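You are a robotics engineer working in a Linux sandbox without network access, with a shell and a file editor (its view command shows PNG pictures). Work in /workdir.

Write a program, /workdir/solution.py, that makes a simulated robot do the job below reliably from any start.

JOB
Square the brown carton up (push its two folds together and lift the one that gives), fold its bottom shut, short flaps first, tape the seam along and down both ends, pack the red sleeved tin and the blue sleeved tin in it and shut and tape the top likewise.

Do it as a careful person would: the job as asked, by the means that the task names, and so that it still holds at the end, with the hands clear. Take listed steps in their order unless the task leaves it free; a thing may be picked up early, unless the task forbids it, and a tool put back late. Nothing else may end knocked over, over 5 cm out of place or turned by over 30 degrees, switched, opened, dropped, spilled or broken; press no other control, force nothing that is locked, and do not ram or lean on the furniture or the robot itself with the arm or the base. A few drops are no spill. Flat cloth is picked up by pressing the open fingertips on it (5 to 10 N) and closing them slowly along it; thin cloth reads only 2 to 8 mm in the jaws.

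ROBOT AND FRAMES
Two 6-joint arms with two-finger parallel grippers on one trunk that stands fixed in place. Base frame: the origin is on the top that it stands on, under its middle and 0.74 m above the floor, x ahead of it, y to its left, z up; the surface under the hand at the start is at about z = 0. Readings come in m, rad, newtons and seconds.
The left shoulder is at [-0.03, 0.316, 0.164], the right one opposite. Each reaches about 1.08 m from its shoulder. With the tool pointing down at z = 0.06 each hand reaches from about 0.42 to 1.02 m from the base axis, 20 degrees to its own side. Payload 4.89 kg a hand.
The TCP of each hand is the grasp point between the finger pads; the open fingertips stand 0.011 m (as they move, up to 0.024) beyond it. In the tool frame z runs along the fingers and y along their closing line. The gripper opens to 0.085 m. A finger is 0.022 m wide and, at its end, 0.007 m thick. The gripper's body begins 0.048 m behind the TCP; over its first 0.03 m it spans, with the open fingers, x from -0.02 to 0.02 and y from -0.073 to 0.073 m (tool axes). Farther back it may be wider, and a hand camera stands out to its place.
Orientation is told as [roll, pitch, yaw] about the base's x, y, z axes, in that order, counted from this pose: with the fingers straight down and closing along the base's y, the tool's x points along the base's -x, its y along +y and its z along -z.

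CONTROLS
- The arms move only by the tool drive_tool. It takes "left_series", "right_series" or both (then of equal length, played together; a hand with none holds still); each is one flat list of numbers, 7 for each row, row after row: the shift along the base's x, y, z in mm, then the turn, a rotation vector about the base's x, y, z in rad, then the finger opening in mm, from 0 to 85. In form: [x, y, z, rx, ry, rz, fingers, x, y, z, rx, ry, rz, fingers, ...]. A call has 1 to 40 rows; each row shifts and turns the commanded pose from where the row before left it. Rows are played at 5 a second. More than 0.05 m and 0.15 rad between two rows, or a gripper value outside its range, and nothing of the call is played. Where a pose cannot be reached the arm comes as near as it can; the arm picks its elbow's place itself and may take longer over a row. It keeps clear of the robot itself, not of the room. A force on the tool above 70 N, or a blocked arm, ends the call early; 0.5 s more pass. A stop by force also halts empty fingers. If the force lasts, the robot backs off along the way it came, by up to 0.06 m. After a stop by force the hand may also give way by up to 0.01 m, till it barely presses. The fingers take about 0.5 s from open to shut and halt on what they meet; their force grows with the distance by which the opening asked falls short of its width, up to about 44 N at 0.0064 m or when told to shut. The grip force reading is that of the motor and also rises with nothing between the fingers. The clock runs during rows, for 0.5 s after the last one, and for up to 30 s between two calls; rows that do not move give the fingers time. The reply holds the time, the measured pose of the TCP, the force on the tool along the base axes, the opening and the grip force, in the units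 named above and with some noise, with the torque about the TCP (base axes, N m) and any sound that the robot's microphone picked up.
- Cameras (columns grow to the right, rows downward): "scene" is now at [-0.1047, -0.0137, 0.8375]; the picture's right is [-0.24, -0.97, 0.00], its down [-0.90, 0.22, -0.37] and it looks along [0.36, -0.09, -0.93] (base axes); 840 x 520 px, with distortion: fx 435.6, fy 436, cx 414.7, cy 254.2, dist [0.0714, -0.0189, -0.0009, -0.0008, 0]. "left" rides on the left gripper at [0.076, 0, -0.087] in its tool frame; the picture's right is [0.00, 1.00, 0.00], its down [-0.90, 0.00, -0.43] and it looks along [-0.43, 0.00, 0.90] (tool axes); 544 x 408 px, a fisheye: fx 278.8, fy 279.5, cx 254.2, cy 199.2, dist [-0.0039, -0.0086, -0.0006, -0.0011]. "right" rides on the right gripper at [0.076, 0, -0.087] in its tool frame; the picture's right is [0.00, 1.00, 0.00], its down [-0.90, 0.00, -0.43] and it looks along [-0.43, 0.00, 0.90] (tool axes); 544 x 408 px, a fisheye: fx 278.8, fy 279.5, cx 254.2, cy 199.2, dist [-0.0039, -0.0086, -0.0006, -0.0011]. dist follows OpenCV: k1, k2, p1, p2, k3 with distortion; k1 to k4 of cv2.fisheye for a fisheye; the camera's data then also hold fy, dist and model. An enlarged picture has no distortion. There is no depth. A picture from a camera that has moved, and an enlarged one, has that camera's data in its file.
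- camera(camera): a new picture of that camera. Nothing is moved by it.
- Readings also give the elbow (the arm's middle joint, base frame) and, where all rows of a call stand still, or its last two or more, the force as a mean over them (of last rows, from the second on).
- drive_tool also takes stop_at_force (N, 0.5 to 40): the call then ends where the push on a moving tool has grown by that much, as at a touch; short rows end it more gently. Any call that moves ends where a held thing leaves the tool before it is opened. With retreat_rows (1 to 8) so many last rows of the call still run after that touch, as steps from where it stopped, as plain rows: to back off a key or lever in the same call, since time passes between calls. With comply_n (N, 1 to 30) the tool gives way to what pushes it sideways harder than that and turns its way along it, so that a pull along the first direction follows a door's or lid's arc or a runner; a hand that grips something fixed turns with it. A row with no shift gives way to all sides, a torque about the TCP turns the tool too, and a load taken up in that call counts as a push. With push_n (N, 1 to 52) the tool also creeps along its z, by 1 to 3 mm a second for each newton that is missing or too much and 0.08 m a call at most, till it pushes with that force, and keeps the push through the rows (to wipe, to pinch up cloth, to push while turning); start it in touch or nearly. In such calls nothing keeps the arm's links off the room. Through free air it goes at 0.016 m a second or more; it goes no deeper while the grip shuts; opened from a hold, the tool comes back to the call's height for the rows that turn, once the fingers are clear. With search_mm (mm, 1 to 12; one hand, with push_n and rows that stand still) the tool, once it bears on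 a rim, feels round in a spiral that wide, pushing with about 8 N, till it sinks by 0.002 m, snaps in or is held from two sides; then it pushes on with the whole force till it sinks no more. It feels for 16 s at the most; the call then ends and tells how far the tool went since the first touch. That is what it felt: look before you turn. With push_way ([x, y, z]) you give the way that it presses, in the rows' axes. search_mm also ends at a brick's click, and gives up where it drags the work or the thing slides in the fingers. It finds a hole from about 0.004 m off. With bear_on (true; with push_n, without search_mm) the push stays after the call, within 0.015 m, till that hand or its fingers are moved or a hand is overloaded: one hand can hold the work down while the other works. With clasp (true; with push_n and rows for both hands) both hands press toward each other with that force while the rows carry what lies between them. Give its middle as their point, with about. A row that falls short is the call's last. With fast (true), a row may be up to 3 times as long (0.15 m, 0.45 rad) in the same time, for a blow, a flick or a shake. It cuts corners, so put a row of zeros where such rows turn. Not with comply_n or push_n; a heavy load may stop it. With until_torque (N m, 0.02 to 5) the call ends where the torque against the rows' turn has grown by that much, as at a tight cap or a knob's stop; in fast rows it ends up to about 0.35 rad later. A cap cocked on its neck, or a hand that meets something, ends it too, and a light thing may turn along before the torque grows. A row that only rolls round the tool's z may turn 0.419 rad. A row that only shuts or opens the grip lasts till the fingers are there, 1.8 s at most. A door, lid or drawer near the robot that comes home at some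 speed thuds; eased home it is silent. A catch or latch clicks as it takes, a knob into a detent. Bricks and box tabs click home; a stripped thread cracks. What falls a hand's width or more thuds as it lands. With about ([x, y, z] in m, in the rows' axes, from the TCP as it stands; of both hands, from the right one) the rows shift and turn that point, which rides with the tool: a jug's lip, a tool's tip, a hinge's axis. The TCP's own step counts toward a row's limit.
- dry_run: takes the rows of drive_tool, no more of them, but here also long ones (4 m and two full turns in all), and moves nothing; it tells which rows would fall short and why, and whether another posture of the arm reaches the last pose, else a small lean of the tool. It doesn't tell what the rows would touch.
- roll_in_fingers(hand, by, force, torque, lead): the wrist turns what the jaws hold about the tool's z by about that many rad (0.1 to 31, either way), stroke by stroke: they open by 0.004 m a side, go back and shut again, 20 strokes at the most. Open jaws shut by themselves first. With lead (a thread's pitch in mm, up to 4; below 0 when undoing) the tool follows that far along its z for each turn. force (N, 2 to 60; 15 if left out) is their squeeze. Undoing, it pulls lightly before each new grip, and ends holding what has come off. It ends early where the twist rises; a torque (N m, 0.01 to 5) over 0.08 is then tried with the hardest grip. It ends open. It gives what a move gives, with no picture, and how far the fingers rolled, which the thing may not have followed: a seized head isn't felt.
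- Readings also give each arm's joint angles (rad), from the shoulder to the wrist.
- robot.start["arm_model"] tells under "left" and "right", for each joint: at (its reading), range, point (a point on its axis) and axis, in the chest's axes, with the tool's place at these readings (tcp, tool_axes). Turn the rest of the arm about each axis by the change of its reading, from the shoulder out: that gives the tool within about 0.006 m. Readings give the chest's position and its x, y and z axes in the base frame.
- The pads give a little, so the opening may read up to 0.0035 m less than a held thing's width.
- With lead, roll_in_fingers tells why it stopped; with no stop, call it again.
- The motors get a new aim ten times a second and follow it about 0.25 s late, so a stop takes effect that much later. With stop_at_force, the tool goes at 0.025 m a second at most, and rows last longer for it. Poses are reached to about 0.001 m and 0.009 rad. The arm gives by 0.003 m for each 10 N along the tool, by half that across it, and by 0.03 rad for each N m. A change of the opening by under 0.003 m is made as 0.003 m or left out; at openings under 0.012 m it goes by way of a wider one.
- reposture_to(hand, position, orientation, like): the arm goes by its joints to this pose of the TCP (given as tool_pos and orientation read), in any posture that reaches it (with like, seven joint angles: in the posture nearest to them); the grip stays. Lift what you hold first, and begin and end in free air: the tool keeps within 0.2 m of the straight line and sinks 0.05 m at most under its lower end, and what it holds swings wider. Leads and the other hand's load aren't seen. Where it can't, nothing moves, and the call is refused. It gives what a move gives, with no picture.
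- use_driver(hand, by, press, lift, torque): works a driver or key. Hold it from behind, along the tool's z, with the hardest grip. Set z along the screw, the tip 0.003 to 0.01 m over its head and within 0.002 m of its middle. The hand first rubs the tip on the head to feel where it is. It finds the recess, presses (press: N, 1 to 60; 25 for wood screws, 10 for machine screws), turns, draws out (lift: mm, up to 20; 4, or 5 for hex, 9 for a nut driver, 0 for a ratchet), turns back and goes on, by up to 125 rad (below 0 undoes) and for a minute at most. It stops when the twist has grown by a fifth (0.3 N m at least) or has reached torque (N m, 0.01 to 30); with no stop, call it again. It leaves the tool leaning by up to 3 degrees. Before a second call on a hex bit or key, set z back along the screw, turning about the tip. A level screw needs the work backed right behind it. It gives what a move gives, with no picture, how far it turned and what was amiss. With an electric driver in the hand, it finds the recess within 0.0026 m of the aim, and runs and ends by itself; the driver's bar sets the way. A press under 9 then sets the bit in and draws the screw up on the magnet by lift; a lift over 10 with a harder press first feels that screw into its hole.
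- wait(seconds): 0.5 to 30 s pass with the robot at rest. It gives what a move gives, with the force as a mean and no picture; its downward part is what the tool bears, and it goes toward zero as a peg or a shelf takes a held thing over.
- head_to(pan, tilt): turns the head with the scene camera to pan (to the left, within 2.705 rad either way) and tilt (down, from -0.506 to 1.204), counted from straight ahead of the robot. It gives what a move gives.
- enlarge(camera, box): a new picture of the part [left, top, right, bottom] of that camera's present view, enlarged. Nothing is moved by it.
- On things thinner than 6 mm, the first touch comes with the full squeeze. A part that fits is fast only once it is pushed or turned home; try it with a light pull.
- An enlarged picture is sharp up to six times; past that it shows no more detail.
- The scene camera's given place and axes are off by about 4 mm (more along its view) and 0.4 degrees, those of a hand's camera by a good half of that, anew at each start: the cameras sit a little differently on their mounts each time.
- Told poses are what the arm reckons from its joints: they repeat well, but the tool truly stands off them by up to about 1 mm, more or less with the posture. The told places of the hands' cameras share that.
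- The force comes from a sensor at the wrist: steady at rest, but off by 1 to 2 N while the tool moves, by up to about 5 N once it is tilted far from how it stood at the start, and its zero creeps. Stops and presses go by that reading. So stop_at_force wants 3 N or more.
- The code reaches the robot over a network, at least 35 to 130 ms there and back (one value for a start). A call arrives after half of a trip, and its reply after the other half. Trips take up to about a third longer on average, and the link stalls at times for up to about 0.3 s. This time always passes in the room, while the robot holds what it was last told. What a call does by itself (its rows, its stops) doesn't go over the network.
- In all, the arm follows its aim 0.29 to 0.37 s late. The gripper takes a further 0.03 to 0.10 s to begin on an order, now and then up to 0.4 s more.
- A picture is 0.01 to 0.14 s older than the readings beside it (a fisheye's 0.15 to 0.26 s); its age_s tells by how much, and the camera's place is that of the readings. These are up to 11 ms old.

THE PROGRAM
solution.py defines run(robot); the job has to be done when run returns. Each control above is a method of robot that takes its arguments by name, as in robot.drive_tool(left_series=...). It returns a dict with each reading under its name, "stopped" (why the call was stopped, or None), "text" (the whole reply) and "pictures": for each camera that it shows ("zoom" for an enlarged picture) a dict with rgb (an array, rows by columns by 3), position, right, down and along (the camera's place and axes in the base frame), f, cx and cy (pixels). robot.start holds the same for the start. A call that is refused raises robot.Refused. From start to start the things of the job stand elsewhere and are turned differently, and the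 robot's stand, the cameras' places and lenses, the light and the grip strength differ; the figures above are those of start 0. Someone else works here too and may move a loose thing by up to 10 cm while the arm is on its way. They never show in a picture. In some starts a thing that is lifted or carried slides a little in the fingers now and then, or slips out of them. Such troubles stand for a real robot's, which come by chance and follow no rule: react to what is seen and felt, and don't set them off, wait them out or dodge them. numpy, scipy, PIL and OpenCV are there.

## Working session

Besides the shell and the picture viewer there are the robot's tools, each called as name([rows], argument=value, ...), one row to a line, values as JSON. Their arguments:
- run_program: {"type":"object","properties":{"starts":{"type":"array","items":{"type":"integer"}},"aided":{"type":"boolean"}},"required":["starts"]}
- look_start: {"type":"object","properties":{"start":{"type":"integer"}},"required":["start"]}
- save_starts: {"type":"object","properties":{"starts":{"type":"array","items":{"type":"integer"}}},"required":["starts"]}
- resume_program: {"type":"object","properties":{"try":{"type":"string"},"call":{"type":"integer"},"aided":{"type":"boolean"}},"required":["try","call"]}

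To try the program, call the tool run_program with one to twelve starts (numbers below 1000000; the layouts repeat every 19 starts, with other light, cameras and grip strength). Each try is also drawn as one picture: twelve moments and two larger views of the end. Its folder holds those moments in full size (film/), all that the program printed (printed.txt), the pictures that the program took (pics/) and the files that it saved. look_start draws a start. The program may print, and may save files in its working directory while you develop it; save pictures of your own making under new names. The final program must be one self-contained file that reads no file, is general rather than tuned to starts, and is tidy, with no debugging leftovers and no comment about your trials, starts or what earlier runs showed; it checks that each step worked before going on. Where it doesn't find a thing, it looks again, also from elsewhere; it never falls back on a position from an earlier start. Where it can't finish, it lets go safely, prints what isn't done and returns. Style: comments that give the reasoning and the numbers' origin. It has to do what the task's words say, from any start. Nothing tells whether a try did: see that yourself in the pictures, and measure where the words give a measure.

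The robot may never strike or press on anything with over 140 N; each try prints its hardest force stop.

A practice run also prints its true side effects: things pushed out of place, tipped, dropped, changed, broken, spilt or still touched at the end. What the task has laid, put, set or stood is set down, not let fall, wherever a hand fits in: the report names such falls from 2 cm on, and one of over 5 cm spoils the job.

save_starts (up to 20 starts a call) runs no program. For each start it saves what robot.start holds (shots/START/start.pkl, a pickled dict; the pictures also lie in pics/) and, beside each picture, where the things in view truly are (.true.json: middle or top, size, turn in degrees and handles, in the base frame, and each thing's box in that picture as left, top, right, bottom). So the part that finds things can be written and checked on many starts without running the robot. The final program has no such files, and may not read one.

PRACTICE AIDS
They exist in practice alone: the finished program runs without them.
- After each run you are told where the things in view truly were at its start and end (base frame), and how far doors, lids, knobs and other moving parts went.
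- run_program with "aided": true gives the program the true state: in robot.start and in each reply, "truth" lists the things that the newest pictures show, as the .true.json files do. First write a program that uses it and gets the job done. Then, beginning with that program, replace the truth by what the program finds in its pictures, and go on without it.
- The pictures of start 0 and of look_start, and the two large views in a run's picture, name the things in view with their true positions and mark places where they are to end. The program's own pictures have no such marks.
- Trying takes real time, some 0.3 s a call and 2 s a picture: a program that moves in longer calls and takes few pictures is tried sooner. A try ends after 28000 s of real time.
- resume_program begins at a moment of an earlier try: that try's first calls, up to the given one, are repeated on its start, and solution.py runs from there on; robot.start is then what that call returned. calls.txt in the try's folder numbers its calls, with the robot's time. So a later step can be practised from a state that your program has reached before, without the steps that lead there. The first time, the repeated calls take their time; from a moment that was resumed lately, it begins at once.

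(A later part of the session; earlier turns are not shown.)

View /workdir/v/a.png

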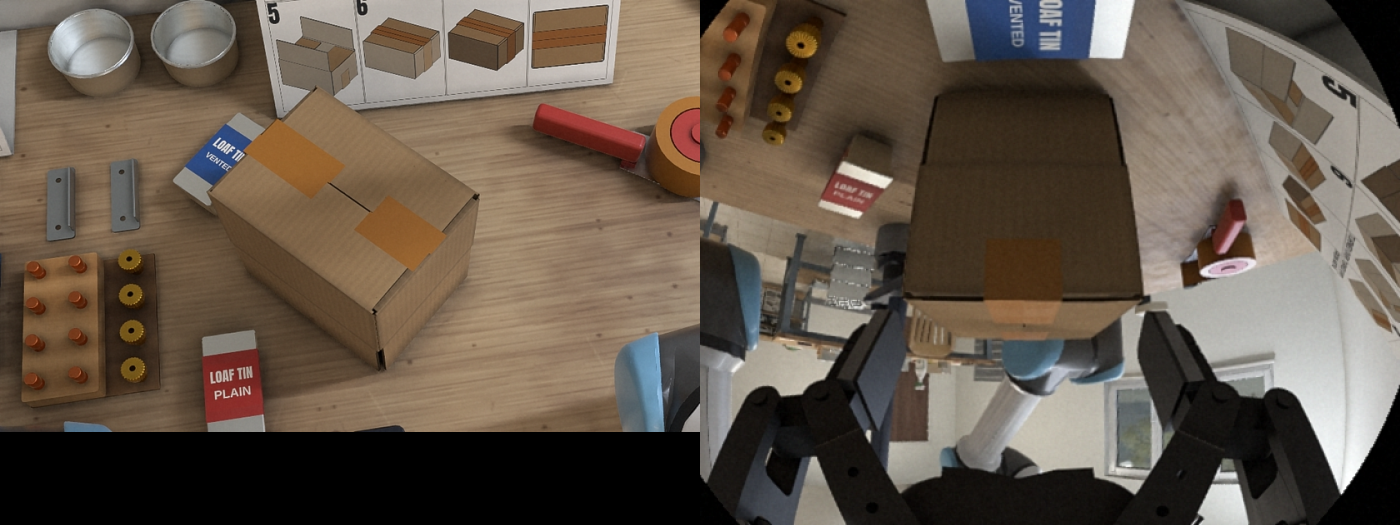

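```bash
cd /workdir; python - <<'E'
import pickle
for run in('048','049'):
  import glob
  g=open(glob.glob('runs/%s*/replies.pkl'%run)[0],'rb'); R={}
  while True:
    try: k,n,r=pickle.load(g); R[k]=r
    except EOFError: break
  print([(k,r['left_grip_force'],r['left_grip_width']) for k,r in R.items() if 'left_grip_force' in r and k%6==0])
E
grep -o "grip_force[^,]*" runs/*/printed.txt | sort | uniq -c | sort -rn | head; grep -n "w22\|w3\.\|w57" runs/02[6-9]*/printed.txt | head -3; grep -n "def rep" -A8 dev/xlib.py
```

```text
[(132, 0.2, 0.0496), (138, 30.8, 0.022), (144, 31.1, 0.022), (150, 30.5, 0.022), (156, 30.8, 0.022), (162, 30.7, 0.022), (168, 30.7, 0.0232), (174, 31.3, 0.0228), (180, 0.0, 0.0504), (186, 21.1, 0.0), (198, 21.0, 0.0), (204, 0.0, 0.0848), (210, 30.9, 0.0572), (216, 0.0, 0.0652), (222, 0.1, 0.0852)]
[(132, 0.0, 0.0496), (138, 31.0, 0.022), (144, 31.2, 0.022), (150, 30.6, 0.022), (156, 30.8, 0.022), (162, 31.1, 0.022), (168, 30.7, 0.022), (174, 30.9, 0.022), (180, 30.6, 0.022), (186, 30.9, 0.022), (192, 30.8, 0.0224), (198, 30.7, 0.022), (204, 0.0, 0.0852)]
      2 runs/002_start1/printed.txt:grip_force: 0.0
      2 runs/002_start1/printed.txt:grip_force'
runs/027_start1/printed.txt:2:g t=438 |r p[173,-250,42] F[0.7,-0.2,0.3] M[0.05,0.16,-0.04] w22.0
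runs/027_start1/printed.txt:3:moved t=444 |r p[366,-408,73] F[0.0,0.0,-4.6] M[-0.27,-0.2,0.0] w22.0
runs/027_start1/printed.txt:5:g t=457 |r p[370,-416,32] F[0.9,-0.2,-0.6] M[0.04,0.15,0.09] w22.0
34:    def rep(s,tag='',hs=('left','right')):
35-        o=tag+' t=%.0f'%s.r['time']
36-        for h in hs:
37-            o+=' |%s p%s F%s M%s w%.1f'%(h[0],np.round(np.array(s.r[h+'_tool_pos'])*1000).astype(int).tolist(),s.r[h+'_wrist_force'],s.r[h+'_wrist_torque'],s.r[h+'_grip_width']*1000)
38-        if s.r['stopped']: o+=' STOP '+str(s.r['stopped']).replace('stopped in ','').replace('the force on the tool changed by as much as was asked','force').split('; the commanded')[0]
39-        ex=[k for k in s.r if not k.startswith(('left_','right_','chest','head','time','text','stopped','pictures','truth','arm_model')) and 'joints allow' not in k]
40-        for k in ex: o+=' {%s: %s}'%(k,s.r[k])
41-        print(o.replace(', ',','))
42-    def play(s,paths,grips=None,**kw):
--
76:    def rep_to(s,h,M,flip):
77-        q=ik(h,M,flip); r=s.note(s.robot.reposture_to(hand=h,position=[float(x) for x in M[:3,3]],orientation=rpy(M),like=q7(q))); s.cmd[h]=M; return r
78-    def move(s,h,M,**k): return move(s,h,M,**k)
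79-    def take(s,h,g): s.load[h]=np.c_[ap(inv(g),GUNB[:,:3]),GUNB[:,3]]
80-    def by(s,h,d): return T(d)@s.cmd[h]
81-    def wait(s,t=0.5): return s.note(s.robot.wait(seconds=t))
82-    def cam(s,c='scene'): return s.note(s.robot.camera(camera=c))['pictures'][c]
83-    def zoom(s,p,half=0.2,c='scene'):
84-        P=getattr(s,'sc',None)
```

```bash
cd /workdir
python - <<'E'
s=open('src/e_job.py').read()
a=s.index('    def packing(self, box, side):'); b=s.index('# -------------------------------------------------------------------------------------------- job')
s=s[:a]+'''    def packing(self, box, side):
        """The left hand's move that lays a tin lengthwise in one half of the box, and then pushes it to the wall.

        The knuckles are nearly as wide as the box, so the hand goes in upright along its middle and
        then swings about them. It keeps 2 cm off the middle, to leave room for its camera.
        """
        ground, floor, rim, moves = box.ground(), 2 * CARD, box.top() - CARD + FLAP, []
        for camera in (1, -1):
            upright = ground @ pose(-0.02 * camera * X + Z * floor) @ tin_grip(0, camera)
            knuckles = ground @ pose(Z * (upright[2, 3] + 0.095))
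            moves.append(Move([raised(knuckles @ pose(0 * Z, turn(X, side * swing)) @ inverse(knuckles) @ upright, height)
                               for swing, height in ((0, rim + 0.02), (0, 0.05), (13, 0.046), (13, 0.004), (-10, 0.046), (-10, 0.002), (5.5, 0.002))]))
        with self.supposing(box=box.walls()):
            return self.cell.choose(self.left, moves, 2 * TIN[1], work="box")


'''+s[b:]
a=s.index('    def pack(self, name, side):'); b=s.index('    # ---- the whole')
s=s[:a]+'''    def pack(self, name, side):
        """Lay a tin lengthwise in one half of the box."""
        cell, left, move = self.cell, self.left, self.plan.packing(self.box, side)
        above, inside, aside, down, *shove = move.poses
        self.pick(left, name, UPRIGHT_TIN_GRIPS)
        cell.travel(left, above)
        cell.drive({left: [inside, aside]}, 0.008, 0.05, guard=8)
        cell.drive({left: [down]}, 0.005, guard=12)
        cell.grip(left, left.width + 0.006)
        left.load = NO_LOAD
        cell.drive({left: [aside]}, 0.015)
        if name == TINS[0]:   # only with this one against the wall is there room for the fingers round the other
            cell.grip(left, SHUT)
            cell.drive({left: shove}, 0.008, 0.04, guard=10)
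        cell.drive({left: [inside, above]}, 0.015, 0.08)
        self.look_at_box()

'''+s[b:]
s=s.replace("(-wall, top - LEG - 0.006, START_TILT, 5), (-wall, top - 0.035, START_TILT, 5), (-wall, top - 0.006, START_TILT, 5))","*[(-wall, top - depth, START_TILT, 5.7) for depth in (LEG + 0.006, 0.035, 0.006)])")
s=s.replace("END_TILT, 4.7) for depth","END_TILT, 5.5) for depth").replace("gun_grip(lean, 1, -0.06) for lean","gun_grip(lean, 1, -0.05) for lean")
open('src/e_job.py','w').write(s)
E
cat > /tmp/x.py <<'E'
def _peek(job,end=1):
    g=job.box.ground(); c=job.cell
    for lean in(45,35,55):
        for cam in(1,-1):
            t=g@pose([end*0.2,0,job.box.top()+0.04],leaning(end*X,lean,cam*end*X))
            try: c.travel(job.left,t,OPEN); c.wait(0.5); SPY.camera(camera='left',debug=True); return
            except Trouble as e: log(e)
_w=Cell.press
def _press(s,arm,direction,*a):
    _w(s,arm,direction,*a); j=SPY.job
    if len(arm.load): log('      roller',np.round(apply(inverse(j.box.ground())@s.left.tool@inverse(j.taping_grip),ROLLER)*1000,1),'F',np.round(j.box.ground()[:3,:3].T@(s.left.force-a[-1]),1))
Cell.press=_press
_t=Job.tape
def _tape(s): s.taping_grip=s.taping_grip.copy(); s.taping_grip[0,3]=-0.05; _t(s); _peek(s)
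Job.tape=_tape
_l=Job.look_at_box
def _look(s):
    if SPY.step.startswith('pack'): s.cell.wait(0.5); SPY.camera(camera='left',debug=True)
    _l(s)
Job.look_at_box=_look
E
python dev/build.py dev 048 13 /tmp/x.py
```

```text
resume 048_start16 call 203
```

resume_program(try="048_start16", call=203, aided=true)

```text
start 16: the program ran to its end; ended at 615 s after 37 calls; force stops 0; side effects: order tin blue is still touched; order carton back is still touched; order tin red is still touched; picture: runs/050_start16/film.png
truly, at the start (base frame, m): brown carton middle [0.25, -0.112, 0.002], turned -103.0 degrees; red sleeved tin middle [0.162, 0.115, 0.021], turned -26.0 degrees; brown carton inside top [0.207, -0.102, 0.079], turned -103.0 degrees; blue sleeved tin middle [0.388, 0.12, 0.021], turned 171.0 degrees; round pie tin middle [0.62, 0.28, 0.023], turned -90.0 degrees; round pie tin middle [0.615, 0.155, 0.023], turned -90.0 degrees; leaflet middle [0.593, -0.146, 0.133], turned -92.0 degrees; end handle middle [0.425, 0.257, 0.009], turned -90.0 degrees; end handle middle [0.425, 0.332, 0.009], turned -90.0 degrees; tack pin middle [0.324, 0.3, 0.025], turned -90.0 degrees; thumb nut middle [0.324, 0.245, 0.018], turned -90.0 degrees; tack pin middle [0.324, 0.345, 0.025], turned -90.0 degrees; tack pin middle [0.281, 0.3, 0.025], turned -90.0 degrees; thumb nut middle [0.281, 0.245, 0.018], turned -90.0 degrees; tack pin middle [0.281, 0.345, 0.025], turned -90.0 degrees; tack pin middle [0.238, 0.3, 0.025], turned -90.0 degrees
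truly, at the end (base frame, m): brown carton middle [0.28, 0.292, 0.463], turned 174.0 degrees; red sleeved tin middle [0.308, 0.325, 0.46], turned 92.0 degrees; brown carton inside top [0.298, 0.377, 0.445], turned 174.0 degrees; blue sleeved tin middle [0.3, 0.396, 0.485], turned -81.0 degrees; brown carton back wall middle [0.271, 0.44, 0.501], turned to 91.1 degrees (shut 90.0, open 0.0); brown carton back bottom flap middle [0.298, 0.416, 0.449], turned to 90.0 degrees (shut 90.0, open 0.0); brown carton left bottom flap middle [0.354, 0.371, 0.473], turned to 89.7 degrees (shut 90.0, open 0.0); brown carton left wall middle [0.365, 0.357, 0.531], turned to 88.9 degrees (shut 90.0, open 0.0); brown carton front bottom flap middle [0.303, 0.341, 0.43], turned to 90.0 degrees (shut 90.0, open 0.0); brown carton back top flap middle [0.228, 0.418, 0.576], turned to 0.9 degrees (shut 90.0, open 0.0); brown carton right bottom flap middle [0.243, 0.384, 0.412], turned to 89.7 degrees (shut 90.0, open 0.0); brown carton left top flap middle [0.322, 0.336, 0.602], turned to 1.2 degrees (shut 90.0, open 0.0); brown carton right wall middle [0.187, 0.375, 0.433], turned to 88.9 degrees (shut 90.0, open 0.0); brown carton front top flap middle [0.237, 0.27, 0.537], turned to 0.9 degrees (shut 90.0, open 0.0); brown carton right top flap middle [0.145, 0.354, 0.504], turned to -0.0 degrees (shut 90.0, open 0.0)
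truly, parts that move: brown carton front bottom flap turns from 90 (shut) to 0 (open) degrees: 51.4 at the start, 51.4 to 90.3 on the way, 90 at the end; brown carton back bottom flap turns from 90 (shut) to 0 (open) degrees: 52.6 at the start, 52.6 to 90.3 on the way, 90 at the end; brown carton right bottom flap turns from 90 (shut) to 0 (open) degrees: 87.9 at the start, 87.9 to 90 on the way, 89.7 at the end; brown carton left bottom flap turns from 90 (shut) to 0 (open) degrees: 87.9 at the start, 87.9 to 90 on the way, 89.7 at the end; brown carton back wall turns from 90 (shut) to 0 (open) degrees: 91.1 at the start, 91.1 to 91.1 on the way, 91.1 at the end; brown carton left wall turns from 90 (shut) to 0 (open) degrees: 88.9 at the start, 88.9 to 88.9 on the way, 88.9 at the end; brown carton right wall turns from 90 (shut) to 0 (open) degrees: 88.9 at the start, 88.9 to 88.9 on the way, 88.9 at the end; brown carton back top flap turns from 90 (shut) to 0 (open) degrees: 1.9 at the start, 0.9 to 1.9 on the way, 0.9 at the end
TROUBLE in 14 pack the blue tin : box far off [('<lambda>', 1692), ('pack', 1682), ('_look', 1818), ('look_at_box', 1517), ('_box', 1765)]
steps 13@203 14@222 real 80
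```

```bash
cd /workdir; ls; wc -l src/*.py dev/*
```

```text
__pycache__
dev
pics
runs
shots
solution.py
src
start0
v
    184 src/a_geo.py
    343 src/b_arm.py
     87 src/c_things.py
    406 src/d_see.py
    681 src/e_job.py
     26 dev/build.py
     14 dev/draw.py
      3 dev/kall.sh
      2 dev/kin.py
     68 dev/kmock.py
      4 dev/l.sh
     19 dev/lay.py
     22 dev/maps.py
      4 dev/mk.sh
     48 dev/mock.py
     20 dev/mont.py
     41 dev/see.py
     98 dev/spy.py
     80 dev/stub.py
      0 dev/surv
     17 dev/surv.py
      3 dev/t.sh
      8 dev/tops.py
     13 dev/wall.py
    334 dev/xlib.py
   2525 total
```

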